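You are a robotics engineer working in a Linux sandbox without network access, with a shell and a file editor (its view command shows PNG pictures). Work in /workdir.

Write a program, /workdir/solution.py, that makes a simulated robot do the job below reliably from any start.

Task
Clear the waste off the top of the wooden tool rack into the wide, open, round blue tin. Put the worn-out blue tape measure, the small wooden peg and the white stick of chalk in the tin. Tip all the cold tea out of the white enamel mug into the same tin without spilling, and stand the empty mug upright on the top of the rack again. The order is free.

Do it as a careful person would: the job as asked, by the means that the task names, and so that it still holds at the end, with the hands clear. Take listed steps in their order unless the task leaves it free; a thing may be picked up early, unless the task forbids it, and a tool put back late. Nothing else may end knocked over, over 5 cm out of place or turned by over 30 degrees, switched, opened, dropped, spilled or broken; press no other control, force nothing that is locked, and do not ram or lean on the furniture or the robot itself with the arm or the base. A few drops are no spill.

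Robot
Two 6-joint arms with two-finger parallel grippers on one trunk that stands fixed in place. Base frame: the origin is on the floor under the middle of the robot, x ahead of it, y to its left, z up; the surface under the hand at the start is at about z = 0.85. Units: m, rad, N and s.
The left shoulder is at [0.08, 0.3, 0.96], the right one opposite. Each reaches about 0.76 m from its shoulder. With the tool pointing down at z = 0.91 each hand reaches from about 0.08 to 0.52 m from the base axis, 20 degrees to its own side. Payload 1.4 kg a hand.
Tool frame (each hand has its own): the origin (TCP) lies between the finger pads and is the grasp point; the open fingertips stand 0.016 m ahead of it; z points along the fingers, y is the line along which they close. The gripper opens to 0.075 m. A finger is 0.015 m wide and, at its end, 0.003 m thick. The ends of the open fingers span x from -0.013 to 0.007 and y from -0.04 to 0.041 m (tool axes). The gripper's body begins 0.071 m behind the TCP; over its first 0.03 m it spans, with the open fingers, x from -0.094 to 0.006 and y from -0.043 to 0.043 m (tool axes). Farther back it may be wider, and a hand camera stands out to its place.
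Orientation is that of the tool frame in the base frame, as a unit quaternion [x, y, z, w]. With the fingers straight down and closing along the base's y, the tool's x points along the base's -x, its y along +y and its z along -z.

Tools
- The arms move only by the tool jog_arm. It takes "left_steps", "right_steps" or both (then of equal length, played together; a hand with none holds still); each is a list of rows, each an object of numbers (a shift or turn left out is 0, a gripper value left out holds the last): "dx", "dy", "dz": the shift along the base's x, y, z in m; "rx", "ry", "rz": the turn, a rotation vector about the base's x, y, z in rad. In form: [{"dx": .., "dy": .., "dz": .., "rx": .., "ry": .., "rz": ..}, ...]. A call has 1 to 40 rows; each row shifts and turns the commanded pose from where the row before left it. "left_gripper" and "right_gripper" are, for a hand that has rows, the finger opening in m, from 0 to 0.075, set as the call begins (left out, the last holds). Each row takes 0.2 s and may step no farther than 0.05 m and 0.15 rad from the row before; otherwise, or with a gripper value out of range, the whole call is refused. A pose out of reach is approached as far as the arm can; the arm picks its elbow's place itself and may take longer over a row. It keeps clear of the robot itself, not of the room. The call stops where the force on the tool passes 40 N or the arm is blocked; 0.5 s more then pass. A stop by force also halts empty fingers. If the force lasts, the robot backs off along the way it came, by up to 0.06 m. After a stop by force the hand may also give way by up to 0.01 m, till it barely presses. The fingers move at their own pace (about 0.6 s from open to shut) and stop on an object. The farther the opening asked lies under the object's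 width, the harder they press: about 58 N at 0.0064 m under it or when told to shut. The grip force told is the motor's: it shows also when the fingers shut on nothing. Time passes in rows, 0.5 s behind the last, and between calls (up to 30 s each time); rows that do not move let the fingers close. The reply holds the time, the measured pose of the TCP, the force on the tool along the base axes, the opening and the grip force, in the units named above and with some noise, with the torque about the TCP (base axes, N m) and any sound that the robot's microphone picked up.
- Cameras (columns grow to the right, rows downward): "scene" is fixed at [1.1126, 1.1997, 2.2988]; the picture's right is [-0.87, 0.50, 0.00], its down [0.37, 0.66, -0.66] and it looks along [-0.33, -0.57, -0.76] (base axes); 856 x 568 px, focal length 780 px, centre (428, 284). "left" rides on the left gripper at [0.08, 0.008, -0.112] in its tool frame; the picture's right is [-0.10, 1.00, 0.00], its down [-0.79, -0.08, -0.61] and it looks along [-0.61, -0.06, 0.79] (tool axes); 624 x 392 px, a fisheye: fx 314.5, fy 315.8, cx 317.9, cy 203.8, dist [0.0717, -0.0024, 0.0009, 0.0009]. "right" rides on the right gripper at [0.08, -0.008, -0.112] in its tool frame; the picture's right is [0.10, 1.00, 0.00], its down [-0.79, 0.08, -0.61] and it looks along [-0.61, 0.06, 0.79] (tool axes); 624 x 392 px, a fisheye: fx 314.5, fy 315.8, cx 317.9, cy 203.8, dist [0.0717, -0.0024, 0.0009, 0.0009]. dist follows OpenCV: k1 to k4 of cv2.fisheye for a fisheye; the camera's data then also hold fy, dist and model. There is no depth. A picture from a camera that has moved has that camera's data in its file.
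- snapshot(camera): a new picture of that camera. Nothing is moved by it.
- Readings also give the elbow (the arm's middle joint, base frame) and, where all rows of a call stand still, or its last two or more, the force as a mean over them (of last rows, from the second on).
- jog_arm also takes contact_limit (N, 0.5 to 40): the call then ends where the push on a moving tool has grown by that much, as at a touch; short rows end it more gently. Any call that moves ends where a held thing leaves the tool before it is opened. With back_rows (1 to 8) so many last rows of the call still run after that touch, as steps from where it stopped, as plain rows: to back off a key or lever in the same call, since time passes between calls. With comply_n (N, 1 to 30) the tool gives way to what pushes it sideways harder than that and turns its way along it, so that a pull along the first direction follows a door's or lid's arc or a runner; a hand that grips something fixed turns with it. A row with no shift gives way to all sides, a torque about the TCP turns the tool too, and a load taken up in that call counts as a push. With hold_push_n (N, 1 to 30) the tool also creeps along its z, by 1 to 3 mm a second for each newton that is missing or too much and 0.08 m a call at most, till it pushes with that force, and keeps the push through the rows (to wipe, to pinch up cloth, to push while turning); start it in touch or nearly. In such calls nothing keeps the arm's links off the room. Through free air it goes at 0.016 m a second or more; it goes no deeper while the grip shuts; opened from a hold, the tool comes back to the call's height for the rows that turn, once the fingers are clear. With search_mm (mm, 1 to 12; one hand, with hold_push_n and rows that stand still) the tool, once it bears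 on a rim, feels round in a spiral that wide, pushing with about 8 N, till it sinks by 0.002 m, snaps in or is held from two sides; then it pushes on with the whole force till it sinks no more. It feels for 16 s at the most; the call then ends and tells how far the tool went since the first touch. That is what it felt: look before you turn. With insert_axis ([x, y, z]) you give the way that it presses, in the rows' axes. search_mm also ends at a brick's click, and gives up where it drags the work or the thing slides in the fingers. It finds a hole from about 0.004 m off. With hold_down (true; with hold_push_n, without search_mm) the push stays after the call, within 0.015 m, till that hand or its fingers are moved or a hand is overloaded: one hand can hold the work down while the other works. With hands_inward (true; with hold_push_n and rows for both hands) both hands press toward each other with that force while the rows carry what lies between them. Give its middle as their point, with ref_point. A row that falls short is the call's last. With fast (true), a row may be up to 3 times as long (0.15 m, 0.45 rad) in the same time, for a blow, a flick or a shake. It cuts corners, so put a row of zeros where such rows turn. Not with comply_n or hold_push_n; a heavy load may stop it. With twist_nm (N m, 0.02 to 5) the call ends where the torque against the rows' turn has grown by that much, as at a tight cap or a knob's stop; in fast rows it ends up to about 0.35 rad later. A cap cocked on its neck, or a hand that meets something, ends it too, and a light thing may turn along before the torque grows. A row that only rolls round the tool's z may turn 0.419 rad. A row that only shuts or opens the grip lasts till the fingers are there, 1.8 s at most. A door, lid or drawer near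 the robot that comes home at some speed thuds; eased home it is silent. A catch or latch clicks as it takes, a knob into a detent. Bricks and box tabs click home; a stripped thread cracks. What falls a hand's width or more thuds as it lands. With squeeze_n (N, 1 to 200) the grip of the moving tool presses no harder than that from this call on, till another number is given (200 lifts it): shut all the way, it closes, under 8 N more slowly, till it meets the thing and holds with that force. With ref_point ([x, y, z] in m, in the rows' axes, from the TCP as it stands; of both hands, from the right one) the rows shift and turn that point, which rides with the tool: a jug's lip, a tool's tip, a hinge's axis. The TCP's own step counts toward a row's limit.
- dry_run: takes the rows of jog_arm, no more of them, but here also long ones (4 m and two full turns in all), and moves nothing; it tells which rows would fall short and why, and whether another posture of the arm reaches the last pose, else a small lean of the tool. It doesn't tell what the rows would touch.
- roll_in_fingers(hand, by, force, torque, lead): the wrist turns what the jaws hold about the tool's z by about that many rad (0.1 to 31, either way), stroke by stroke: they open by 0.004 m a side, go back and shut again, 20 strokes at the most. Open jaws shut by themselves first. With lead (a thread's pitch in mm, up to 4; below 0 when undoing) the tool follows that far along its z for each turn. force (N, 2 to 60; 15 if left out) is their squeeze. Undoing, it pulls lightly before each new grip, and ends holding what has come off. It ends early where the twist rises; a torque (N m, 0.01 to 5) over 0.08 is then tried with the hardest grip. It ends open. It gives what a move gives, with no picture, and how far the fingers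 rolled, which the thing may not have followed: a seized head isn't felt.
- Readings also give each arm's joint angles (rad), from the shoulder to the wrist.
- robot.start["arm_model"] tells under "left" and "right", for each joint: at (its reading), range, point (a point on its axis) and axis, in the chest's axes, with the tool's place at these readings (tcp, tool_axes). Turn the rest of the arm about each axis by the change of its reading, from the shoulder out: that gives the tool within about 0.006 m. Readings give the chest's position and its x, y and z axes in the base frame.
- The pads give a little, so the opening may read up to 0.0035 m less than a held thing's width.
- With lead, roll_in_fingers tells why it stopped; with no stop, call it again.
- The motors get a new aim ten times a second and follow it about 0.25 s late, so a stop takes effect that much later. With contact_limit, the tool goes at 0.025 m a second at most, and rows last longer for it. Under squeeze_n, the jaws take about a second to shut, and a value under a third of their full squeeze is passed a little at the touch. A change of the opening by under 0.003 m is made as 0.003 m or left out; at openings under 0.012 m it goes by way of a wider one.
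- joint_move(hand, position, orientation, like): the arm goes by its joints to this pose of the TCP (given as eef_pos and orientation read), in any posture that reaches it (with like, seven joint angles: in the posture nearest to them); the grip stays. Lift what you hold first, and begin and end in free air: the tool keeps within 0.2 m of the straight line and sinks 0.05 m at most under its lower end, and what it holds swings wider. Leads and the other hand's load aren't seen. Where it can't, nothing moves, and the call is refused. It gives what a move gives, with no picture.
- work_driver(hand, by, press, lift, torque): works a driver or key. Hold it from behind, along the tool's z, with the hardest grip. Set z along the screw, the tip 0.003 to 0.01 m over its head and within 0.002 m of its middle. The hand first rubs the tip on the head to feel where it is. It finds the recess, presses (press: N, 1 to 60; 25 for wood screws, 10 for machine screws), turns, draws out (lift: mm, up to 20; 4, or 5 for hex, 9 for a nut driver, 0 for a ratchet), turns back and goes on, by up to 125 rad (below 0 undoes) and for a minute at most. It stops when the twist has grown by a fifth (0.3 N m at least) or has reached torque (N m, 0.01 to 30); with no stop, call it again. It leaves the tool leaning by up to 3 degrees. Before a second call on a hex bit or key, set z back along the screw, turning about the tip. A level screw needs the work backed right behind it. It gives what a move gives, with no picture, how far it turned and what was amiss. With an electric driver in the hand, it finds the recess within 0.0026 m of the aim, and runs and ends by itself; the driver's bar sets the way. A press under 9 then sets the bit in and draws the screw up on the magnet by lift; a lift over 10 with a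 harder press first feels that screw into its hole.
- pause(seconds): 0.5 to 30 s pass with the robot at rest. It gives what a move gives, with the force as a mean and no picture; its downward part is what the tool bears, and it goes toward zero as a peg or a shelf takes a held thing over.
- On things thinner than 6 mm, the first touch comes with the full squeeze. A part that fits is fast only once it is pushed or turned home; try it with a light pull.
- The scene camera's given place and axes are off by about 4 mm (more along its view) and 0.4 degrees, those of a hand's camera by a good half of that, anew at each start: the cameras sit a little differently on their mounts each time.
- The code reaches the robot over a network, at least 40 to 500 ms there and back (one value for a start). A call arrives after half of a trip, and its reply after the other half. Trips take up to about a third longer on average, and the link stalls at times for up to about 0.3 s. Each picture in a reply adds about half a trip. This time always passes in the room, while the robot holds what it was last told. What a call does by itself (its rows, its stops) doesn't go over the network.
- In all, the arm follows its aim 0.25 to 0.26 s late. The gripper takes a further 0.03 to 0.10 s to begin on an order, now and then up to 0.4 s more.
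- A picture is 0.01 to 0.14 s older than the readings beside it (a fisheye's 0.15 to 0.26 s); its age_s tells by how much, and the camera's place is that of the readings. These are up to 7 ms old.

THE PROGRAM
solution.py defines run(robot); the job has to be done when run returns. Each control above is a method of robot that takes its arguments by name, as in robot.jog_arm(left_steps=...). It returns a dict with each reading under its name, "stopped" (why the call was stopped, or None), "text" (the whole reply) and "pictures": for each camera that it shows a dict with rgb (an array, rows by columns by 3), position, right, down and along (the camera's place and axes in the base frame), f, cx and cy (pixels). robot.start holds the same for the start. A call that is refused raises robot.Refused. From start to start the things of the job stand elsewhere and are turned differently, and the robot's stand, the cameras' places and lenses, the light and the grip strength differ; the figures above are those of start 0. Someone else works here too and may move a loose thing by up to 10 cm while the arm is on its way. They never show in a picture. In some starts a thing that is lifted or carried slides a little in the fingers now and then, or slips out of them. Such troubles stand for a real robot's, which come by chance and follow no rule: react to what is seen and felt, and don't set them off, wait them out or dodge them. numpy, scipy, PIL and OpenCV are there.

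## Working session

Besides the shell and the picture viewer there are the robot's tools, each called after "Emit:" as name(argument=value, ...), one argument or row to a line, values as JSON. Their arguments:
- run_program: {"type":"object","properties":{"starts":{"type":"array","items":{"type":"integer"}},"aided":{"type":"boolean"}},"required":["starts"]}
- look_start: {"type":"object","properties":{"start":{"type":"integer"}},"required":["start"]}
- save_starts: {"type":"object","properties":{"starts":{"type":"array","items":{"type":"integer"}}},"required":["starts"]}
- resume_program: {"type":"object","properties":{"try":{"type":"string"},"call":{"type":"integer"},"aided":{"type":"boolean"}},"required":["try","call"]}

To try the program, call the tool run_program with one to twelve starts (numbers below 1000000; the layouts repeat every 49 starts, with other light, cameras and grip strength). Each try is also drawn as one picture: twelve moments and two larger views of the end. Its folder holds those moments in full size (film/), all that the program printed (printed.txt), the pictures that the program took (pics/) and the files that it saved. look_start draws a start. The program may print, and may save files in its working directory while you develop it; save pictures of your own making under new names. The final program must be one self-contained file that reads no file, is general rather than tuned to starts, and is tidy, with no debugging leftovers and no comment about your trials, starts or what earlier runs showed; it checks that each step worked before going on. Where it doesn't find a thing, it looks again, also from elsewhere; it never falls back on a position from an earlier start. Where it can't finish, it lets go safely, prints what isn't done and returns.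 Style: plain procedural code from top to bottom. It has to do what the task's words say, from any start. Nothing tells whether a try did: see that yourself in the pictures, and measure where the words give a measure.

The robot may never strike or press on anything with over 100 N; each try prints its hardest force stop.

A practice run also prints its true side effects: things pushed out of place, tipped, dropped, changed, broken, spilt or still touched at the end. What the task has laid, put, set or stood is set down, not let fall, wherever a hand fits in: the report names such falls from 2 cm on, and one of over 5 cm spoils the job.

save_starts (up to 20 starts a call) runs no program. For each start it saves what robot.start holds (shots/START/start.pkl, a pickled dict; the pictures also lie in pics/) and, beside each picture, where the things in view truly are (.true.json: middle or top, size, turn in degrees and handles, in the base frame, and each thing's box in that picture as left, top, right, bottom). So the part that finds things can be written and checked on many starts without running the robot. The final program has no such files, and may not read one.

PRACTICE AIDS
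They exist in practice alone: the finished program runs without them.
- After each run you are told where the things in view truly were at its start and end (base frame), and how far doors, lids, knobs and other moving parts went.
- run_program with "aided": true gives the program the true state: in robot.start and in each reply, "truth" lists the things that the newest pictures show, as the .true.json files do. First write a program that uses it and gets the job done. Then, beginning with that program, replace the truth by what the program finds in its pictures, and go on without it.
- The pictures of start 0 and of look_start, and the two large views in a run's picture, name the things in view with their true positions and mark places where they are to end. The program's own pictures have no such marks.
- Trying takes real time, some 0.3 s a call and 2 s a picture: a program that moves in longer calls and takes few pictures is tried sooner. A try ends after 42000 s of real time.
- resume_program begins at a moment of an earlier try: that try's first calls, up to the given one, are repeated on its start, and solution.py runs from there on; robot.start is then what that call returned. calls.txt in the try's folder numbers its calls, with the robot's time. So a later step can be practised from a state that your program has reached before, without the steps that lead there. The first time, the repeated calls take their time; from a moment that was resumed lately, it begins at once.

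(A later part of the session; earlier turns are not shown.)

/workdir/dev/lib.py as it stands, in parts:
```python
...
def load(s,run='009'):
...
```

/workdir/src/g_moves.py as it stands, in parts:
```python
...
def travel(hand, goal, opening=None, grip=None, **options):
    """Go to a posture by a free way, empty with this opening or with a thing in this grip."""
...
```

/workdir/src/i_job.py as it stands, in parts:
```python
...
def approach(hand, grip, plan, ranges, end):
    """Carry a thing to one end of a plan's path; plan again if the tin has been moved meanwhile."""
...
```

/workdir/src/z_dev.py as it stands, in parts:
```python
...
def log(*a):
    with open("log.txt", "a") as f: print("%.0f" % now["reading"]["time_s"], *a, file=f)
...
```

```bash
cd /workdir; cat > dev/kv.py <<'E'
import sys,pickle,cv2,numpy as np
run=sys.argv[1]; idx=[int(a) for a in sys.argv[2:]]
K=pickle.load(open(f'/workdir/runs/{run}/kept.pkl','rb'))
ims=[]
for i in idx:
    v=K['views'][i]; im=v['rgb'][...,::-1].copy()
    if v['hand']: im=im[::-1,::-1].copy()
    else:
        im=im[100:492,150:774].copy()
    cv2.putText(im,str(i),(5,20),0,0.7,(0,255,0),2); ims.append(im)
while len(ims)%2: ims.append(ims[0]*0)
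cv2.imwrite('/workdir/pics/kv.png',np.vstack([np.hstack(ims[i:i+2]) for i in range(0,len(ims),2)]))
E
python dev/kv.py 010_start1 24 25 27 28 36 37
```

```text
(no output)
```

View /workdir/pics/kv.png

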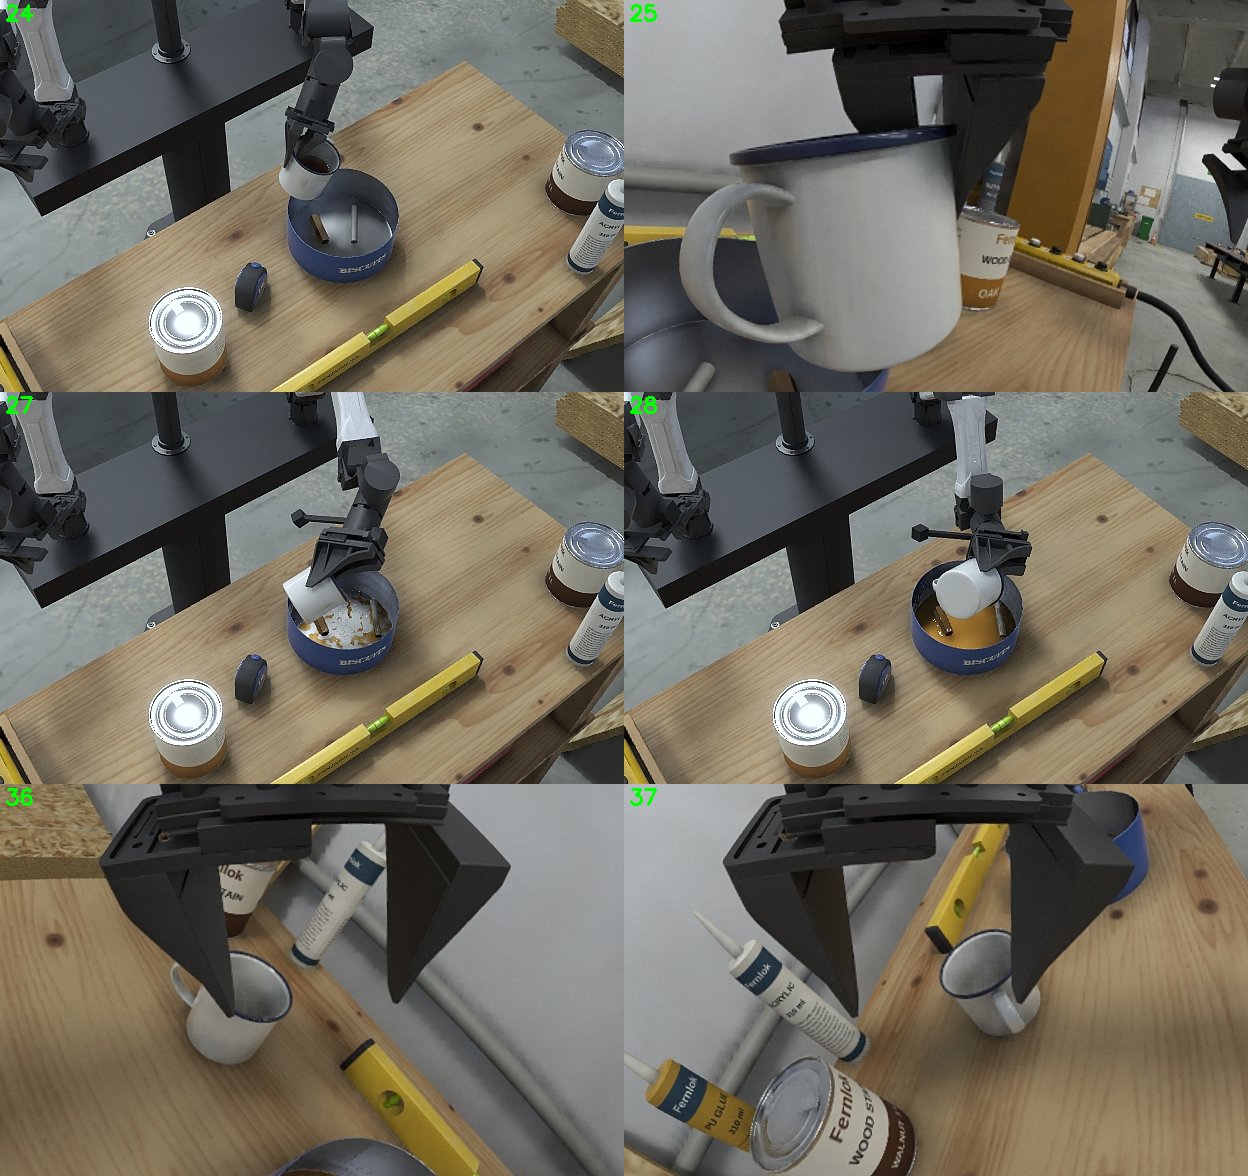

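Emit:
run_program(
  starts=[100,123,131,120,107,98,116,125],
)

```text
start 100: the program ran to its end; ended at 1261 s after 376 calls; force stops 0; side effects: none; picture: runs/011_start100/film.png
truly, at the start (base frame, m): tape measure middle [0.663, -0.338, 0.883], turned 21.0 degrees; biscuit tin middle [0.609, -0.165, 0.892], turned 67.0 degrees; chalk stick middle [0.507, 0.091, 0.856], turned -125.0 degrees; beech peg middle [0.647, 0.085, 0.859], turned -110.0 degrees; enamel mug middle [0.799, 0.169, 0.89], turned 32.0 degrees; tool rack top top [0.7, -0.2, 0.85], turned -90.0 degrees; wood stain tin middle [0.718, -0.49, 0.912], turned -90.0 degrees; crane pendant in button middle [0.514, -0.69, 0.909], slid to -0.0 (shut 0.0, open 0.004); wood screw box middle [0.53, -0.15, 0.525], turned -91.0 degrees; crane pendant out button middle [0.566, -0.69, 0.909], slid to -0.0 (shut 0.0, open 0.004); wood stain tin middle [0.82, 0.37, 0.912], turned -60.0 degrees; crane pendant middle [0.6, -0.69, 0.875], turned -90.0 degrees; crane pendant down button middle [0.618, -0.69, 0.909], slid to -0.0 (shut 0.0, open 0.004)
truly, at the end (base frame, m): tape measure middle [0.617, -0.192, 0.887], turned 43.0 degrees; biscuit tin middle [0.611, -0.166, 0.892], turned 68.0 degrees; chalk stick middle [0.587, -0.17, 0.86], turned -155.0 degrees; beech peg middle [0.485, 0.167, 0.859], turned -135.0 degrees; enamel mug middle [0.77, 0.168, 0.89], turned 31.0 degrees; tool rack top top [0.7, -0.2, 0.85], turned -90.0 degrees; crane pendant in button middle [0.514, -0.69, 0.909], slid to -0.0 (shut 0.0, open 0.004); crane pendant out button middle [0.566, -0.69, 0.909], slid to -0.0 (shut 0.0, open 0.004)
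truly, parts that move: crane pendant in button slides from 0 (shut) to 4 (open) mm: -0 at the start, -0 to -0 on the way, -0 at the end; crane pendant out button slides from 0 (shut) to 4 (open) mm: -0 at the start, -0 to -0 on the way, -0 at the end; crane pendant down button slides from 0 (shut) to 4 (open) mm: -0 at the start, -0 to -0 on the way, -0 at the end; crane pendant up button slides from 0 (shut) to 4 (open) mm: -0 at the start, -0 to -0 on the way, -0 at the end; crane pendant stop switch turns from 0 (shut) to 90 (open) degrees: 0 at the start, 0 to 0 on the way, 0 at the end
Not done: the peg is not in the tin

start 123: the program ran to its end; ended at 933 s after 254 calls; force stops 0; side effects: none; picture: runs/011_start123/film.png
truly, at the start (base frame, m): tape measure middle [0.667, -0.256, 0.883], turned 159.0 degrees; biscuit tin middle [0.576, -0.025, 0.892], turned -88.0 degrees; chalk stick middle [0.512, 0.182, 0.856], turned -171.0 degrees; beech peg middle [0.61, 0.287, 0.859], turned -145.0 degrees; enamel mug middle [0.801, 0.229, 0.89], turned 79.0 degrees; tool rack top top [0.7, -0.15, 0.85], turned -90.0 degrees; wood stain tin middle [0.714, -0.44, 0.912], turned -90.0 degrees; crane pendant in button middle [0.514, -0.64, 0.909], slid to -0.0 (shut 0.0, open 0.004); crane pendant out button middle [0.566, -0.64, 0.909], slid to -0.0 (shut 0.0, open 0.004); crane pendant middle [0.6, -0.64, 0.875], turned -90.0 degrees; crane pendant down button middle [0.618, -0.64, 0.909], slid to -0.0 (shut 0.0, open 0.004); crane pendant up button middle [0.67, -0.64, 0.909], slid to -0.0 (shut 0.0, open 0.004); wood screw box middle [0.53, -0.1, 0.525], turned -91.0 degrees; wood stain tin middle [0.82, 0.42, 0.912], turned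 -60.0 degrees
truly, at the end (base frame, m): tape measure middle [0.555, -0.077, 0.895], turned -121.0 degrees; biscuit tin middle [0.576, -0.026, 0.892], turned -88.0 degrees; beech peg middle [0.555, -0.031, 0.863], turned 156.0 degrees; enamel mug middle [0.801, 0.229, 0.89], turned 79.0 degrees; tool rack top top [0.7, -0.15, 0.85], turned -90.0 degrees; crane pendant in button middle [0.514, -0.64, 0.909], slid to -0.0 (shut 0.0, open 0.004); crane pendant out button middle [0.566, -0.64, 0.909], slid to -0.0 (shut 0.0, open 0.004); crane pendant down button middle [0.618, -0.64, 0.909], slid to -0.0 (shut 0.0, open 0.004)
truly, parts that move: crane pendant in button slides from 0 (shut) to 4 (open) mm: -0 at the start, -0 to -0 on the way, -0 at the end; crane pendant out button slides from 0 (shut) to 4 (open) mm: -0 at the start, -0 to -0 on the way, -0 at the end; crane pendant down button slides from 0 (shut) to 4 (open) mm: -0 at the start, -0 to -0 on the way, -0 at the end; crane pendant up button slides from 0 (shut) to 4 (open) mm: -0 at the start, -0 to -0 on the way, -0 at the end; crane pendant stop switch turns from 0 (shut) to 90 (open) degrees: 0 at the start, 0 to 0 on the way, 0 at the end
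Not done: the mug is not emptied and stood back

start 131: the program ran to its end; ended at 117 s after 48 calls; force stops 0; side effects: none; picture: runs/011_start131/film.png
truly, at the start (base frame, m): tape measure middle [0.507, -0.334, 0.883], turned -101.0 degrees; biscuit tin middle [0.642, -0.277, 0.892], turned 90.0 degrees; chalk stick middle [0.44, 0.154, 0.856], turned 82.0 degrees; beech peg middle [0.515, 0.29, 0.859], turned -97.0 degrees; enamel mug middle [0.559, 0.05, 0.89], turned 102.0 degrees; crane pendant in button middle [0.464, -0.64, 0.909], slid to -0.0 (shut 0.0, open 0.004); crane pendant out button middle [0.516, -0.64, 0.909], slid to -0.0 (shut 0.0, open 0.004); crane pendant middle [0.55, -0.64, 0.875], turned -90.0 degrees; crane pendant down button middle [0.568, -0.64, 0.909], slid to -0.0 (shut 0.0, open 0.004); wood stain tin middle [0.62, -0.499, 0.912], turned -90.0 degrees; crane pendant up button middle [0.62, -0.64, 0.909], slid to -0.0 (shut 0.0, open 0.004); wood stain tin middle [0.77, 0.42, 0.912], turned -60.0 degrees; crane pendant stop switch middle [0.682, -0.64, 0.915], turned to 0.0 degrees (shut 0.0, open 90.0)
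truly, at the end (base frame, m): tape measure middle [0.507, -0.334, 0.883], turned -101.0 degrees; biscuit tin middle [0.642, -0.277, 0.892], turned 90.0 degrees; chalk stick middle [0.44, 0.154, 0.856], turned 82.0 degrees; beech peg middle [0.515, 0.29, 0.859], turned -97.0 degrees; enamel mug middle [0.559, 0.05, 0.89], turned 102.0 degrees; tool rack top top [0.65, -0.15, 0.85], turned -90.0 degrees; crane pendant in button middle [0.464, -0.64, 0.909], slid to -0.0 (shut 0.0, open 0.004); crane pendant out button middle [0.516, -0.64, 0.909], slid to -0.0 (shut 0.0, open 0.004); wood stain tin middle [0.62, -0.499, 0.912], turned -90.0 degrees; crane pendant down button middle [0.568, -0.64, 0.909], slid to -0.0 (shut 0.0, open 0.004); crane pendant middle [0.55, -0.64, 0.875], turned -90.0 degrees; crane pendant up button middle [0.62, -0.64, 0.909], slid to -0.0 (shut 0.0, open 0.004)
truly, parts that move: crane pendant in button slides from 0 (shut) to 4 (open) mm: -0 at the start, -0 to -0 on the way, -0 at the end; crane pendant out button slides from 0 (shut) to 4 (open) mm: -0 at the start, -0 to -0 on the way, -0 at the end; crane pendant down button slides from 0 (shut) to 4 (open) mm: -0 at the start, -0 to -0 on the way, -0 at the end; crane pendant up button slides from 0 (shut) to 4 (open) mm: -0 at the start, -0 to -0 on the way, -0 at the end; crane pendant stop switch turns from 0 (shut) to 90 (open) degrees: 0 at the start, 0 to 0 on the way, 0 at the end
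Not done: the chalk is not in the tin
Not done: the peg is not in the tin
Not done: the mug is not emptied and stood back
Not done: the tape measure is not in the tin

start 120: the program ran to its end; ended at 480 s after 183 calls; force stops 0; side effects: none; picture: runs/011_start120/film.png
truly, at the start (base frame, m): tape measure middle [0.471, -0.446, 0.883], turned -24.0 degrees; biscuit tin middle [0.607, -0.218, 0.892], turned 130.0 degrees; chalk stick middle [0.498, 0.112, 0.856], turned -154.0 degrees; beech peg middle [0.468, 0.326, 0.859], turned -4.0 degrees; enamel mug middle [0.652, 0.204, 0.89], turned 98.0 degrees; tool rack top top [0.65, -0.15, 0.85], turned -90.0 degrees; wood stain tin middle [0.647, -0.44, 0.912], turned -90.0 degrees; crane pendant in button middle [0.464, -0.64, 0.909], slid to -0.0 (shut 0.0, open 0.004); crane pendant out button middle [0.516, -0.64, 0.909], slid to -0.0 (shut 0.0, open 0.004); crane pendant middle [0.55, -0.64, 0.875], turned -90.0 degrees; crane pendant down button middle [0.568, -0.64, 0.909], slid to -0.0 (shut 0.0, open 0.004); wood stain tin middle [0.77, 0.42, 0.912], turned -60.0 degrees; crane pendant up button middle [0.62, -0.64, 0.909], slid to -0.0 (shut 0.0, open 0.004); spirit level middle [0.78, -0.1, 0.876], turned 88.0 degrees; crane pendant stop switch middle [0.682, -0.64, 0.915], turned to 0.0 degrees (shut 0.0, open 90.0)
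truly, at the end (base frame, m): tape measure middle [0.599, -0.184, 0.887], turned 3.0 degrees; biscuit tin middle [0.607, -0.218, 0.892], turned 130.0 degrees; beech peg middle [0.603, -0.268, 0.863], turned 35.0 degrees; enamel mug middle [0.57, 0.117, 0.89], turned 32.0 degrees; tool rack top top [0.65, -0.15, 0.85], turned -90.0 degrees; crane pendant in button middle [0.464, -0.64, 0.909], slid to -0.0 (shut 0.0, open 0.004); crane pendant out button middle [0.516, -0.64, 0.909], slid to -0.0 (shut 0.0, open 0.004); crane pendant down button middle [0.568, -0.64, 0.909], slid to -0.0 (shut 0.0, open 0.004); wood stain tin middle [0.647, -0.44, 0.912], turned -90.0 degrees; crane pendant middle [0.55, -0.64, 0.875], turned -90.0 degrees; crane pendant up button middle [0.62, -0.64, 0.909], slid to -0.0 (shut 0.0, open 0.004)
truly, parts that move: crane pendant in button slides from 0 (shut) to 4 (open) mm: -0 at the start, -0 to -0 on the way, -0 at the end; crane pendant out button slides from 0 (shut) to 4 (open) mm: -0 at the start, -0 to -0 on the way, -0 at the end; crane pendant down button slides from 0 (shut) to 4 (open) mm: -0 at the start, -0 to -0 on the way, -0 at the end; crane pendant up button slides from 0 (shut) to 4 (open) mm: -0 at the start, -0 to -0 on the way, -0 at the end; crane pendant stop switch turns from 0 (shut) to 90 (open) degrees: 0 at the start, 0 to 0 on the way, 0 at the end

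start 107: the program ran to its end; ended at 800 s after 311 calls; force stops 0; side effects: none; picture: runs/011_start107/film.png
truly, at the start (base frame, m): tape measure middle [0.496, -0.244, 0.883], turned -79.0 degrees; biscuit tin middle [0.646, -0.131, 0.892], turned -6.0 degrees; chalk stick middle [0.528, 0.07, 0.856], turned -123.0 degrees; beech peg middle [0.577, 0.172, 0.859], turned -38.0 degrees; enamel mug middle [0.699, 0.262, 0.89], turned -177.0 degrees; wood stain tin middle [0.621, -0.44, 0.912], turned -90.0 degrees; crane pendant in button middle [0.514, -0.64, 0.909], slid to -0.0 (shut 0.0, open 0.004); crane pendant out button middle [0.566, -0.64, 0.909], slid to -0.0 (shut 0.0, open 0.004); crane pendant middle [0.6, -0.64, 0.875], turned -90.0 degrees; crane pendant down button middle [0.618, -0.64, 0.909], slid to -0.0 (shut 0.0, open 0.004); wood screw box middle [0.53, -0.1, 0.525], turned -91.0 degrees; crane pendant up button middle [0.67, -0.64, 0.909], slid to -0.0 (shut 0.0, open 0.004); wood stain tin middle [0.82, 0.42, 0.912], turned -60.0 degrees
truly, at the end (base frame, m): tape measure middle [0.643, -0.126, 0.887], turned 13.0 degrees; biscuit tin middle [0.646, -0.131, 0.892], turned -6.0 degrees; beech peg middle [0.659, -0.176, 0.863], turned 44.0 degrees; enamel mug middle [0.69, 0.271, 0.89], turned 154.0 degrees; crane pendant in button middle [0.514, -0.64, 0.909], slid to -0.0 (shut 0.0, open 0.004); wood stain tin middle [0.621, -0.44, 0.912], turned -90.0 degrees; crane pendant out button middle [0.566, -0.64, 0.909], slid to -0.0 (shut 0.0, open 0.004); crane pendant down button middle [0.618, -0.64, 0.909], slid to -0.0 (shut 0.0, open 0.004)
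truly, parts that move: crane pendant in button slides from 0 (shut) to 4 (open) mm: -0 at the start, -0 to -0 on the way, -0 at the end; crane pendant out button slides from 0 (shut) to 4 (open) mm: -0 at the start, -0 to -0 on the way, -0 at the end; crane pendant down button slides from 0 (shut) to 4 (open) mm: -0 at the start, -0 to -0 on the way, -0 at the end; crane pendant up button slides from 0 (shut) to 4 (open) mm: -0 at the start, -0 to -0 on the way, -0 at the end; crane pendant stop switch turns from 0 (shut) to 90 (open) degrees: 0 at the start, 0 to 0 on the way, 0 at the end
Not done: the mug is not emptied and stood back

start 98: the program ran to its end; ended at 488 s after 209 calls; force stops 0; side effects: tape measure was dropped, not set down; tape measure was let fall 10 cm into its place; picture: runs/011_start98/film.png
truly, at the start (base frame, m): tape measure middle [0.49, -0.189, 0.883], turned -81.0 degrees; biscuit tin middle [0.625, 0.077, 0.892], turned -91.0 degrees; chalk stick middle [0.5, 0.211, 0.856], turned 177.0 degrees; beech peg middle [0.608, 0.386, 0.859], turned 4.0 degrees; enamel mug middle [0.735, 0.277, 0.89], turned -76.0 degrees; tool rack top top [0.65, -0.1, 0.85], turned -90.0 degrees; wood stain tin middle [0.62, -0.346, 0.912], turned -90.0 degrees; crane pendant in button middle [0.464, -0.59, 0.909], slid to -0.0 (shut 0.0, open 0.004); crane pendant out button middle [0.516, -0.59, 0.909], slid to -0.0 (shut 0.0, open 0.004); crane pendant middle [0.55, -0.59, 0.875], turned -90.0 degrees; crane pendant down button middle [0.568, -0.59, 0.909], slid to -0.0 (shut 0.0, open 0.004); crane pendant up button middle [0.62, -0.59, 0.909], slid to -0.0 (shut 0.0, open 0.004); wood stain tin middle [0.77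, 0.47, 0.912], turned -60.0 degrees; crane pendant stop switch middle [0.682, -0.59, 0.915], turned to 0.0 degrees (shut 0.0, open 90.0)
truly, at the end (base frame, m): tape measure middle [0.616, 0.075, 0.87], turned 14.0 degrees; biscuit tin middle [0.626, 0.077, 0.892], turned -91.0 degrees; chalk stick middle [0.61, 0.138, 0.86], turned 171.0 degrees; beech peg middle [0.678, 0.119, 0.863], turned -73.0 degrees; enamel mug middle [0.725, 0.28, 0.89], turned -65.0 degrees; tool rack top top [0.65, -0.1, 0.85], turned -90.0 degrees; crane pendant in button middle [0.464, -0.59, 0.909], slid to -0.0 (shut 0.0, open 0.004); crane pendant out button middle [0.516, -0.59, 0.909], slid to -0.0 (shut 0.0, open 0.004); crane pendant down button middle [0.568, -0.59, 0.909], slid to -0.0 (shut 0.0, open 0.004); crane pendant middle [0.55, -0.59, 0.875], turned -90.0 degrees; wood stain tin middle [0.62, -0.346, 0.912], turned -90.0 degrees; crane pendant up button middle [0.62, -0.59, 0.909], slid to -0.0 (shut 0.0, open 0.004)
truly, parts that move: crane pendant in button slides from 0 (shut) to 4 (open) mm: -0 at the start, -0 to -0 on the way, -0 at the end; crane pendant out button slides from 0 (shut) to 4 (open) mm: -0 at the start, -0 to -0 on the way, -0 at the end; crane pendant down button slides from 0 (shut) to 4 (open) mm: -0 at the start, -0 to -0 on the way, -0 at the end; crane pendant up button slides from 0 (shut) to 4 (open) mm: -0 at the start, -0 to -0 on the way, -0 at the end; crane pendant stop switch turns from 0 (shut) to 90 (open) degrees: 0 at the start, 0 to 0 on the way, 0 at the end
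Not done: the tape measure is not in the tin

start 116: the program ran to its end; ended at 316 s after 138 calls; force stops 0; side effects: none; picture: runs/011_start116/film.png
truly, at the start (base frame, m): tape measure middle [0.549, -0.186, 0.883], turned -127.0 degrees; biscuit tin middle [0.586, 0.116, 0.892], turned -91.0 degrees; chalk stick middle [0.407, 0.187, 0.856], turned -97.0 degrees; beech peg middle [0.535, 0.418, 0.859], turned 53.0 degrees; enamel mug middle [0.631, 0.296, 0.89], turned 84.0 degrees; tool rack top top [0.65, -0.15, 0.85], turned -90.0 degrees; wood stain tin middle [0.62, -0.378, 0.912], turned -90.0 degrees; crane pendant in button middle [0.464, -0.64, 0.909], slid to -0.0 (shut 0.0, open 0.004); crane pendant out button middle [0.516, -0.64, 0.909], slid to -0.0 (shut 0.0, open 0.004); crane pendant middle [0.55, -0.64, 0.875], turned -90.0 degrees; crane pendant down button middle [0.568, -0.64, 0.909], slid to -0.0 (shut 0.0, open 0.004); wood stain tin middle [0.77, 0.42, 0.912], turned -60.0 degrees; crane pendant up button middle [0.62, -0.64, 0.909], slid to -0.0 (shut 0.0, open 0.004); spirit level middle [0.78, -0.1, 0.876], turned 88.0 degrees; crane pendant stop switch middle [0.682, -0.64, 0.915], turned to 0.0 degrees (shut 0.0, open 90.0)
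truly, at the end (base frame, m): tape measure middle [0.595, 0.104, 0.894], turned -146.0 degrees; biscuit tin middle [0.586, 0.116, 0.892], turned -91.0 degrees; enamel mug middle [0.631, 0.316, 0.89], turned 121.0 degrees; tool rack top top [0.65, -0.15, 0.85], turned -90.0 degrees; crane pendant in button middle [0.464, -0.64, 0.909], slid to -0.0 (shut 0.0, open 0.004); crane pendant out button middle [0.516, -0.64, 0.909], slid to -0.0 (shut 0.0, open 0.004); wood stain tin middle [0.62, -0.378, 0.912], turned -90.0 degrees; crane pendant down button middle [0.568, -0.64, 0.909], slid to -0.0 (shut 0.0, open 0.004); crane pendant middle [0.55, -0.64, 0.875], turned -90.0 degrees; crane pendant up button middle [0.62, -0.64, 0.909], slid to -0.0 (shut 0.0, open 0.004)
truly, parts that move: crane pendant in button slides from 0 (shut) to 4 (open) mm: -0 at the start, -0 to -0 on the way, -0 at the end; crane pendant out button slides from 0 (shut) to 4 (open) mm: -0 at the start, -0 to -0 on the way, -0 at the end; crane pendant down button slides from 0 (shut) to 4 (open) mm: -0 at the start, -0 to -0 on the way, -0 at the end; crane pendant up button slides from 0 (shut) to 4 (open) mm: -0 at the start, -0 to -0 on the way, -0 at the end; crane pendant stop switch turns from 0 (shut) to 90 (open) degrees: 0 at the start, 0 to 0 on the way, 0 at the end

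start 125: the program ran to its end; ended at 354 s after 156 calls; force stops 0; side effects: none; picture: runs/011_start125/film.png
truly, at the start (base frame, m): tape measure middle [0.554, -0.353, 0.883], turned -149.0 degrees; biscuit tin middle [0.562, -0.163, 0.892], turned -111.0 degrees; chalk stick middle [0.435, 0.133, 0.856], turned 111.0 degrees; beech peg middle [0.5, 0.209, 0.859], turned -50.0 degrees; enamel mug middle [0.609, 0.071, 0.89], turned -84.0 degrees; tool rack top top [0.6, -0.1, 0.85], turned -90.0 degrees; crane pendant in button middle [0.414, -0.59, 0.909], slid to -0.0 (shut 0.0, open 0.004); crane pendant out button middle [0.466, -0.59, 0.909], slid to -0.0 (shut 0.0, open 0.004); crane pendant middle [0.5, -0.59, 0.875], turned -90.0 degrees; crane pendant down button middle [0.518, -0.59, 0.909], slid to -0.0 (shut 0.0, open 0.004); wood stain tin middle [0.57, -0.466, 0.912], turned -90.0 degrees; crane pendant up button middle [0.57, -0.59, 0.909], slid to -0.0 (shut 0.0, open 0.004); wood stain tin middle [0.72, 0.47, 0.912], turned -60.0 degrees; crane pendant stop switch middle [0.632, -0.59, 0.915], turned to 0.0 degrees (shut 0.0, open 90.0); wood screw box middle [0.45, 0.25, 0.455], turned -83.0 degrees; sealant cartridge middle [0.83, 0.35, 0.992], turned -125.0 degrees
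truly, at the end (base frame, m): tape measure middle [0.532, -0.191, 0.887], turned -72.0 degrees; biscuit tin middle [0.562, -0.163, 0.892], turned -111.0 degrees; beech peg middle [0.532, -0.122, 0.863], turned -5.0 degrees; enamel mug middle [0.601, 0.055, 0.89], turned -81.0 degrees; tool rack top top [0.6, -0.1, 0.85], turned -90.0 degrees; crane pendant in button middle [0.414, -0.59, 0.909], slid to -0.0 (shut 0.0, open 0.004); crane pendant out button middle [0.466, -0.59, 0.909], slid to -0.0 (shut 0.0, open 0.004); crane pendant down button middle [0.518, -0.59, 0.909], slid to -0.0 (shut 0.0, open 0.004); wood stain tin middle [0.57, -0.466, 0.912], turned -90.0 degrees; crane pendant middle [0.5, -0.59, 0.875], turned -90.0 degrees; crane pendant up button middle [0.57, -0.59, 0.909], slid to -0.0 (shut 0.0, open 0.004); crane pendant stop switch middle [0.632, -0.59, 0.915], turned to 0.0 degrees (shut 0.0, open 90.0)
truly, parts that move: crane pendant in button slides from 0 (shut) to 4 (open) mm: -0 at the start, -0 to -0 on the way, -0 at the end; crane pendant out button slides from 0 (shut) to 4 (open) mm: -0 at the start, -0 to -0 on the way, -0 at the end; crane pendant down button slides from 0 (shut) to 4 (open) mm: -0 at the start, -0 to -0 on the way, -0 at the end; crane pendant up button slides from 0 (shut) to 4 (open) mm: -0 at the start, -0 to -0 on the way, -0 at the end; crane pendant stop switch turns from 0 (shut) to 90 (open) degrees: 0 at the start, 0 to 0 on the way, 0 at the end
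```

```bash
cd /workdir; for s in 131 123; do echo "== $s"; grep -v -e ' reach ' -e ' picture ' -e ' land ' runs/011_start$s/log.txt | sed 's/array//' | cut -c1-170 | head -70; done
```

```text
== 131
52 calibrated left 0.7438204191780724 [ 0.   0.2  0.2  3.5  2.6 -2.4] [16.8 -3.4  1.6]
52 calibrated right 0.8140390642431653 [ 0.2  0.2  0.4  1.5 -1.7 -0. ] [8.4 3.4 1.7]
52 update tin 11 ('tin', ([760.7, 468.3, 850. ]), 'yaw 0 score 0.08/0.06 sight 0.99') 
52 update mug 11 ('mug', ([568.4,  36.2, 850. ]), 'yaw 104 score 0.32/0.02 sight 5.12') 
52 update chalk 11 ('chalk', ([443.6, 155.9, 850. ]), 'yaw 82 score 0.80/0.26 sight 5.18') 
52 update peg 11 ('peg', ([518.2, 294.1, 850. ]), 'yaw 84 score 0.67/0.24 sight 4.49') 
52 update tape 11 ('fallen tape', ([ 521.8, -326.3,  850. ]), 'yaw -2 score 0.17/0.15 sight 3.37') 
116 update mug 11 ('mug', ([568.6,  35.7, 850. ]), 'yaw 104 score 0.30/0.08 sight 5.22') 
116 update chalk 11 ('chalk', ([443.2, 155.3, 850. ]), 'yaw 82 score 0.77/0.23 sight 5.10') 
116 update peg 11 ('peg', ([518., 294., 850.]), 'yaw 83 score 0.67/0.21 sight 4.17') 
116 update tape 11 ('tape', ([357.5, 260.1, 850. ]), 'yaw -90 score 0.15/0.15 sight 2.09') 
116 update tin 11 ('tin', ([761.5, 469. , 850. ]), 'yaw 0 score 0.09/0.06 sight 0.88') 
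116 cpu 30.686228562
== 123
60 calibrated left 0.7410227995731705 [-0.1 -0.2 -0.4 -1.   0.1 -0.6] [ 0.3 -1.7 -1.1]
60 calibrated right 0.7619337125728992 [ 0.3  0.2  0.3  2.5 -0.7 -1.2] [10.9  0.2  1.7]
60 update tin 11 ('tin', ([579.2, -25.2, 850. ]), 'yaw 0 score 0.81/0.05 sight 4.59') 
60 update mug 11 ('mug', ([802.4, 212.6, 850. ]), 'yaw 76 score 0.59/0.00 sight 2.63') 
60 update chalk 11 ('chalk', ([516.8, 182.1, 850. ]), 'yaw 9 score 0.91/0.22 sight 5.08') 
60 update peg 11 ('peg', ([615.6, 287.5, 850. ]), 'yaw 35 score 0.66/0.16 sight 3.81') 
60 update tape 11 ('tape', ([ 670.4, -258.7,  850. ]), 'yaw 158 score 0.55/0.22 sight 3.41') 
60 plan left chalk True cost 0.9 [0.407, 0.383, 0.056, 0.001, -0.004, 0.577, 0.551, 0.19, 0.508, 0.001, 0.25]
60 travel left cost 1.1
85 update chalk 1 ('chalk', ([518.6, 180.4, 850. ]), 'yaw 9 score 0.87/0.17 sight 1.00') 
99 grasp left chalk w 0.0111 24.6 None
103 approach left cost 0.7 [0.075, 0.585, 0.539, 0.196, 0.591, 0.008, 0.2]
103 travel left cost 0.8
110 update tin 3 ('tin', ([581.1, -25.4, 850. ]), 'yaw 0 score 0.51/0.00 sight 1.01') 
110 update mug 3 ('mug', ([801.8, 209.7, 850. ]), 'yaw 76 score 0.13/0.00 sight 0.60') 
110 update tape 3 ('tape', ([ 682.1, -282.9,  850. ]), 'yaw 166 score 0.25/0.14 sight 0.81') 
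127 ===== chalk True 126.6
127 plan left peg True cost 1.1 [0.646, 0.515, 0.107, 0.027, 0.007, 0.591, -0.466, -0.414, -0.403, 0.01, 0.166]
127 travel left cost 0.9
133 update peg 1 ('peg', ([612.5, 287.5, 850. ]), 'yaw 35 score 0.72/0.29 sight 1.00') 
146 grasp left peg w 0.0190 17.1 None
149 approach left cost 0.6 [-0.026, 0.574, -0.266, -0.352, -0.12, 0.006, 0.17]
149 travel left cost 0.9
154 update tin 3 ('tin', ([580.1, -26. , 850. ]), 'yaw 0 score 0.56/0.00 sight 0.95') 
154 update mug 3 ('mug', ([802.8, 209.9, 850. ]), 'yaw 76 score 0.39/0.06 sight 0.79') 
154 update tape 3 ('tape', ([ 668.7, -257.2,  850. ]), 'yaw 160 score 0.28/0.22 sight 1.12') 
171 ===== peg True 170.7
171 plan left mug True cost 5.0 [-0.31, 1.288, -0.373, -0.006, 0.049, -0.827, 0.415, 0.688, 2.078, -0.027, 0.016, -0.012, 0.003, 0.216, 0.133, 0.089]
171 plan right mug True cost 138.6 [0.258, 1.292, -0.987, -0.008, 0.046, -0.245, 1.045, 0.511, 1.912, 0.022, -0.062, 0.042, -0.061, 0.152, 0.122, 0.07]
171 plan left mug False cost 4.2 [-0.223, 1.261, -0.303, -0.007, 0.046, -0.178, -1.0, -0.585, 0.002]
171 travel left cost 0.8
183 update mug 1 ('mug', ([906.3, 145.4, 850. ]), 'yaw 48 score -0.14/0.00 sight 0.54') 
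183 travel left cost 0.6
189 travel left cost 0.7
196 update mug 2 ('mug', ([802.3, 210.2, 850. ]), 'yaw 76 score 0.68/0.01 sight 1.22') 
196 plan left mug True cost 5.0 [-0.293, 1.292, -0.869, -0.005, 0.039, -0.87, 0.526, 0.605, 2.008, -0.024, 0.022, -0.007, 0.01, 0.206, 0.126, 0.076]
196 plan right mug True cost 76.1 [0.199, 1.292, 0.18, -0.008, 0.046, 0.201, -0.093, -0.616, 2.004, -0.003, 0.001, -0.003, -0.003, 0.17, 0.119, 0.117]
196 plan left mug False cost 4.2 [-0.217, 1.263, -0.847, -0.007, 0.044, -0.031, -0.981, -0.559, 0.0]
196 travel left cost 0.8
209 update mug 1 ('mug', ([911.1, 136.4, 850. ]), 'yaw 44 score -0.12/0.00 sight 0.58') 
209 travel left cost 0.7
215 travel left cost 0.7
222 update mug 2 ('mug', ([802.5, 210.6, 850. ]), 'yaw 4 score 0.70/0.02 sight 1.23') 
222 plan left mug True cost 4.3 [-0.203, 1.287, -0.626, -0.005, 0.051, -0.178, 0.482, 0.376, 2.05, -0.0, 0.008, 0.003, 0.007, 0.173, 0.107, 0.118]
222 plan right mug True cost 76.4 [-0.332, 1.292, -0.832, -0.008, 0.033, -0.544, 0.0, 0.369, 2.06, -0.003, -0.009, -0.011, -0.006, 0.202, 0.129, 0.095]
222 plan left mug False cost 4.3 [-0.221, 1.264, -1.0, -0.007, 0.044, -0.034, -1.0, -0.553, 0.0]
222 travel left cost 0.7
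236 update mug 1 ('mug', ([914.5, 138. , 850. ]), 'yaw 48 score -0.15/0.00 sight 0.60') 
236 travel left cost 0.6
242 travel left cost 0.7
249 update mug 2 ('mug', ([802.4, 210.6, 850. ]), 'yaw 4 score 0.70/0.02 sight 1.23') 
249 plan left mug True cost 4.3 [0.215, 1.281, 0.788, -0.006, 0.041, 0.247, -0.442, -0.941, 2.089, -0.001, -0.0, -0.004, 0.002, 0.198, 0.12, 0.118]
249 plan right mug True cost 76.4 [-0.333, 1.292, -0.448, -0.008, 0.032, -0.494, 0.149, 0.031, 2.035, 0.02, -0.001, -0.014, -0.011, 0.189, 0.132, 0.1]
249 plan left mug False cost 4.2 [0.23, 1.261, 0.551, -0.007, 0.044, 0.059, -0.991, -0.538, 0.0]
249 travel left cost 0.7
262 update mug 1 ('mug', ([882.4, 152.1, 850. ]), 'yaw 52 score -0.02/0.00 sight 0.62') 
262 travel left cost 0.7
268 travel left cost 0.7
275 update mug 2 ('mug', ([801.7, 209.4, 850. ]), 'yaw 4 score 0.64/0.01 sight 1.24') 
275 ===== mug False 275.1
275 travel left cost 0.7
282 travel left cost 0.7
289 update mug 2 ('mug', ([801.2, 209.2, 850. ]), 'yaw 4 score 0.65/0.05 sight 1.20') 
289 plan left mug True cost 4.2 [-0.206, 1.291, -0.757, -0.004, 0.043, -0.239, 0.605, 0.232, 2.057, -0.0, 0.001, -0.006, -0.0, 0.184, 0.125, 0.116]
289 plan right mug True cost 75.5 [0.201, 1.292, 0.333, -0.008, 0.031, 0.107, -0.031, -1.027, 2.023, -0.01, -0.005, 0.017, 0.004, 0.208, 0.117, 0.129]
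289 plan left mug False cost 4.1 [0.226, 1.26, 0.225, -0.007, 0.045, 0.078, -1.0, -0.542, 0.0]
289 travel left cost 0.8
303 update mug 1 ('mug', ([912.6, 138.3, 850. ]), 'yaw 48 score -0.15/0.00 sight 0.56') 
303 travel left cost 0.7
309 travel left cost 0.7
```

```bash
cd /workdir; python dev/kv.py 011_start131 1 3 6 7 8 10; cp pics/kv.png pics/kv1.png; grep -n 'picture' runs/011_start123/log.txt | sed -n 19,24p;  python dev/kv.py 011_start123 19 20 21 22
```

```text
60:154 picture 18 right
74:183 picture 19 left
78:189 picture 20 left
81:196 picture 21 left
88:209 picture 22 left
92:215 picture 23 left
```

View /workdir/pics/kv1.png

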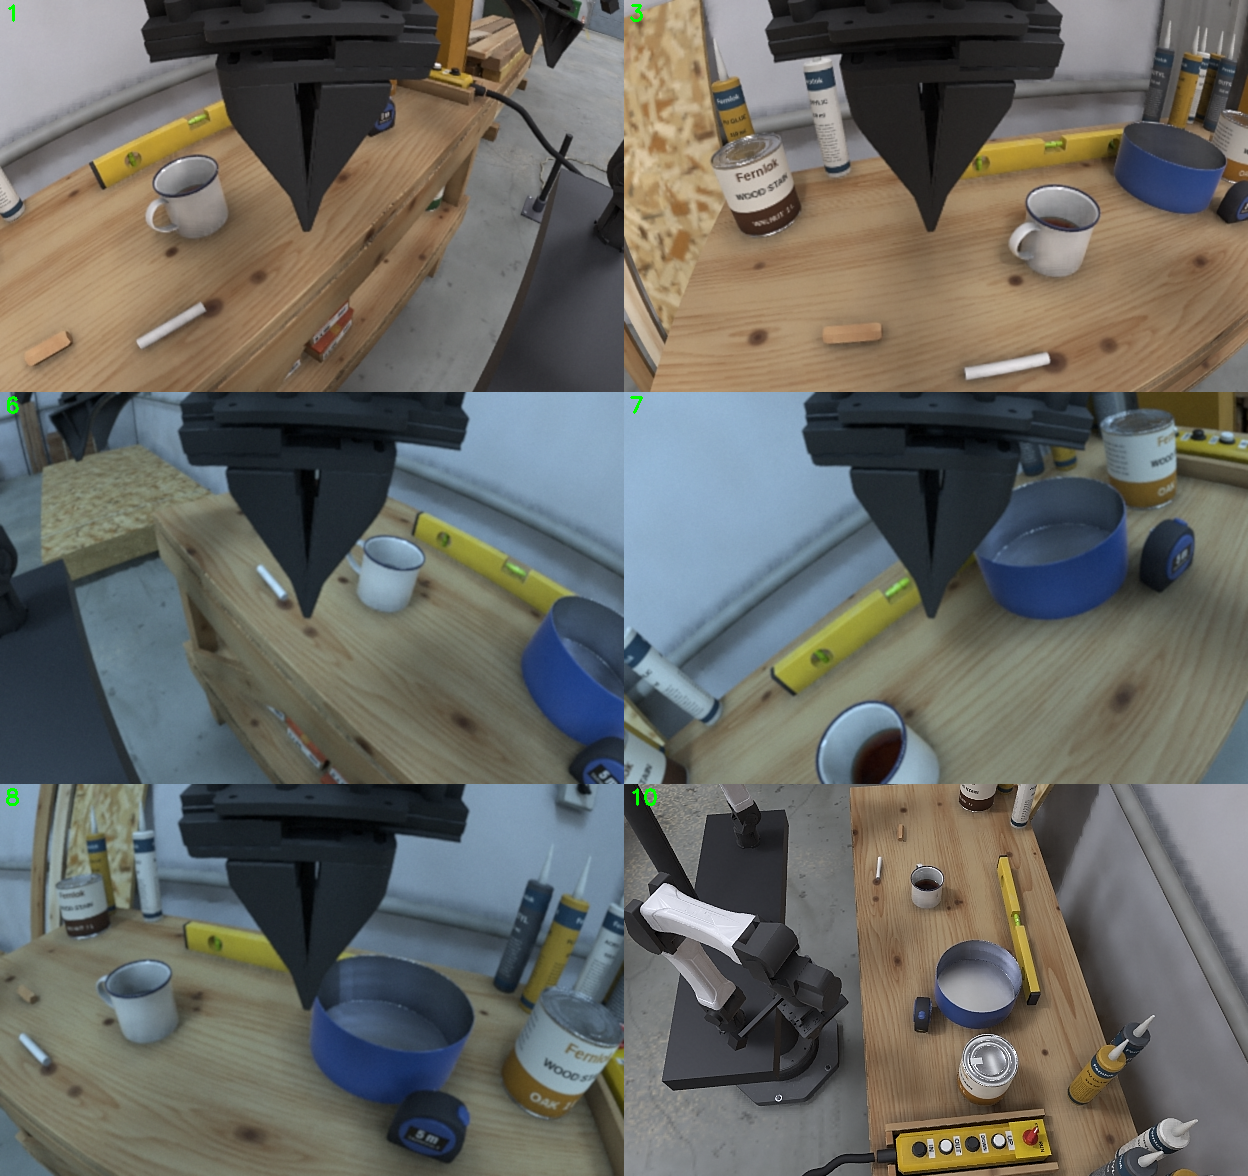

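View /workdir/pics/kv.png

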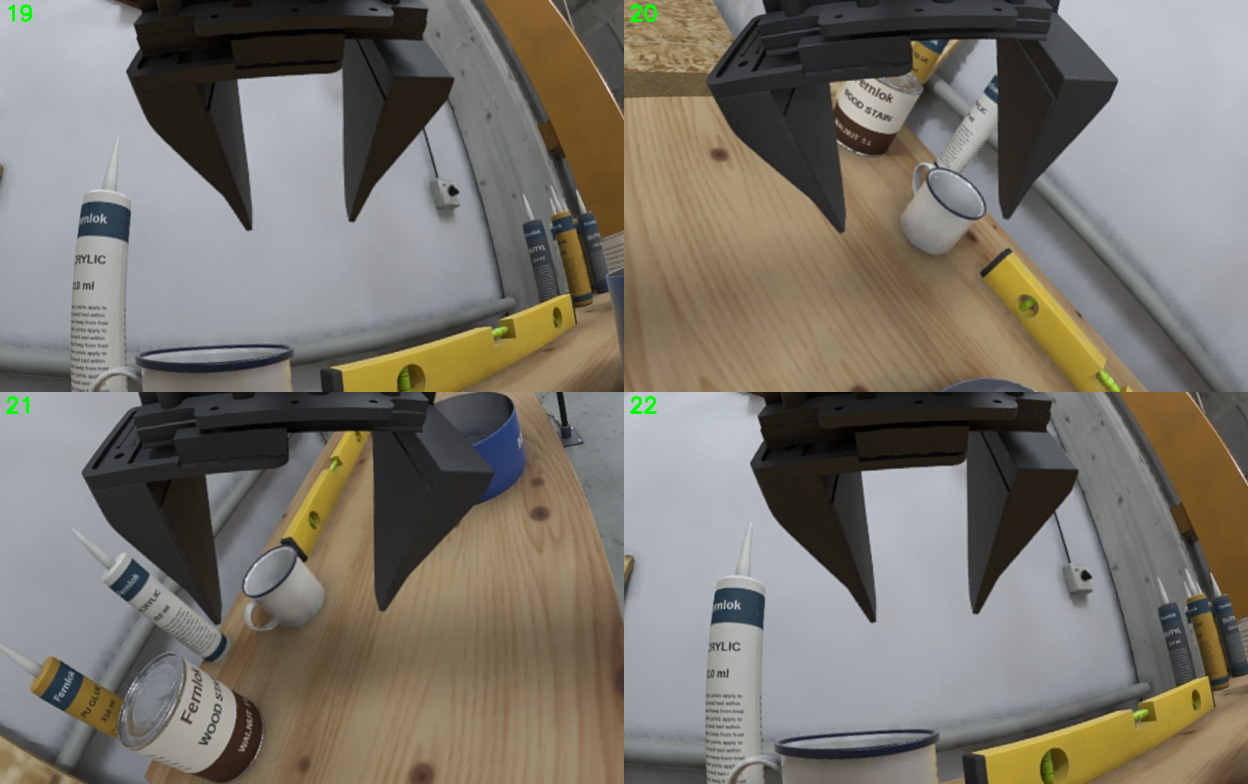

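```bash
cd /workdir; cat > dev/lg.sh <<'E'
#!/bin/bash
# lg.sh run from to [all]
if [ -z "$4" ]; then F='grep -v -e \ reach\ .*None -e \ picture\  -e \ land\  -e travel.*cost\ [01]\\. '; else F=cat; fi
awk -v a=$2 -v b=$3 '$1>=a && $1<=b' /workdir/runs/$1/log.txt | eval $F | sed -e 's/array//; s/[()'"'"']//g; s/, *850\. *//; s/  */ /g; s/sag \[0. 0. 0. 0. 0. 0.\]//; s/\(plan.*cost [0-9.]*\) .*/\1/; s/\(approach.*cost [0-9.]*\) .*/\1/' | cut -c1-150
E
chmod +x dev/lg.sh; dev/lg.sh 011_start100 0 560 | grep -v -e 'update tin 3' -e 'update mug 3' -e 'update tape 3' -e 'plan right peg True cost [0-9][0-9]'
```

```text
grep:  land -e: No such file or directory
grep: travel.*cost [01]\.: No such file or directory
```

```bash
cd /workdir; dev/lg.sh 011_start107 300 620 | grep -v -e 'update tin 3' -e 'update mug 3' -e 'update tape 3'; echo ======; dev/lg.sh 011_start98 255 350 all
```

```text
======
256 reach left None miss [ 1.7 -2.6 -3.9]  w 0.0747
256 picture 38 left
256 update mug 2 mug, [712.6, 301.9], yaw -64 score 0.79/0.00 sight 1.30 
256 tea 0.0 0.0
256 ===== mug True 255.7
256 plan right tape True cost 4.6
256 plan left tape True cost 1.5
256 plan right tape False cost 0.6
256 travel left cost 1.4
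267 reach left None miss [1.7 3.6 9.1]  w 0.0718
267 picture 39 left
267 update tape 1 tape, [ 488.1, -187.7], yaw 96 score 0.52/0.37 sight 0.73 
272 reach left None miss [-0.9 0.2 -1.7] sag [-2.5 19.1 -8.4 2.9 1.9 -1.3] w 0.0718
276 grasp left tape w 0.0326 26.5 None
282 reach left None miss [ 0.4 1.2 -4.2] sag [ -1.7 -31.3 -13.6 -35.9 -4.3 -0.6] w 0.0314
282 approach left cost 0.6
282 travel left cost 0.8
287 reach left stopped in row 12 left hand: the held thing left the tool; the commanded pose is now the measured one miss [ 0.8 -16.1 30.4] sag [ -1.7
291 reach left None miss [ 3.2 -1.4 25. ] sag [ -1.7 -31.3 -13.6 -35.9 -4.3 -0.6] w 0.0503
291 ===== tape False 291.2
291 travel left cost 0.5
296 reach left None miss [ 1.7 1.4 -0. ]  w 0.0751
296 picture 40 left
296 travel left cost 0.7
302 reach left None miss [-1.3 -2.6 -1.9]  w 0.0751
302 picture 41 left
302 update tape 2 tape, [691.6, 17.1], yaw 124 score 0.20/0.18 sight 1.34 
302 travel left cost 0.4
307 reach left None miss [ 3.8 0.9 -4. ]  w 0.0751
307 picture 42 left
307 update tape 3 tape, [685.3, 165.8], yaw 1 score 0.18/0.14 sight 1.80 
307 travel left cost 1.1
312 reach left None miss [2.6 2.3 0.4]  w 0.0751
316 picture 43 left
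320 picture 44 left
324 picture 45 left
328 picture 46 left
332 picture 47 left
338 picture 48 right
342 picture 49 right
347 picture 50 right
350 picture 51 rightgrep:  land -e: No such file or directory
grep: travel.*cost [01]\.: No such file or directory
```

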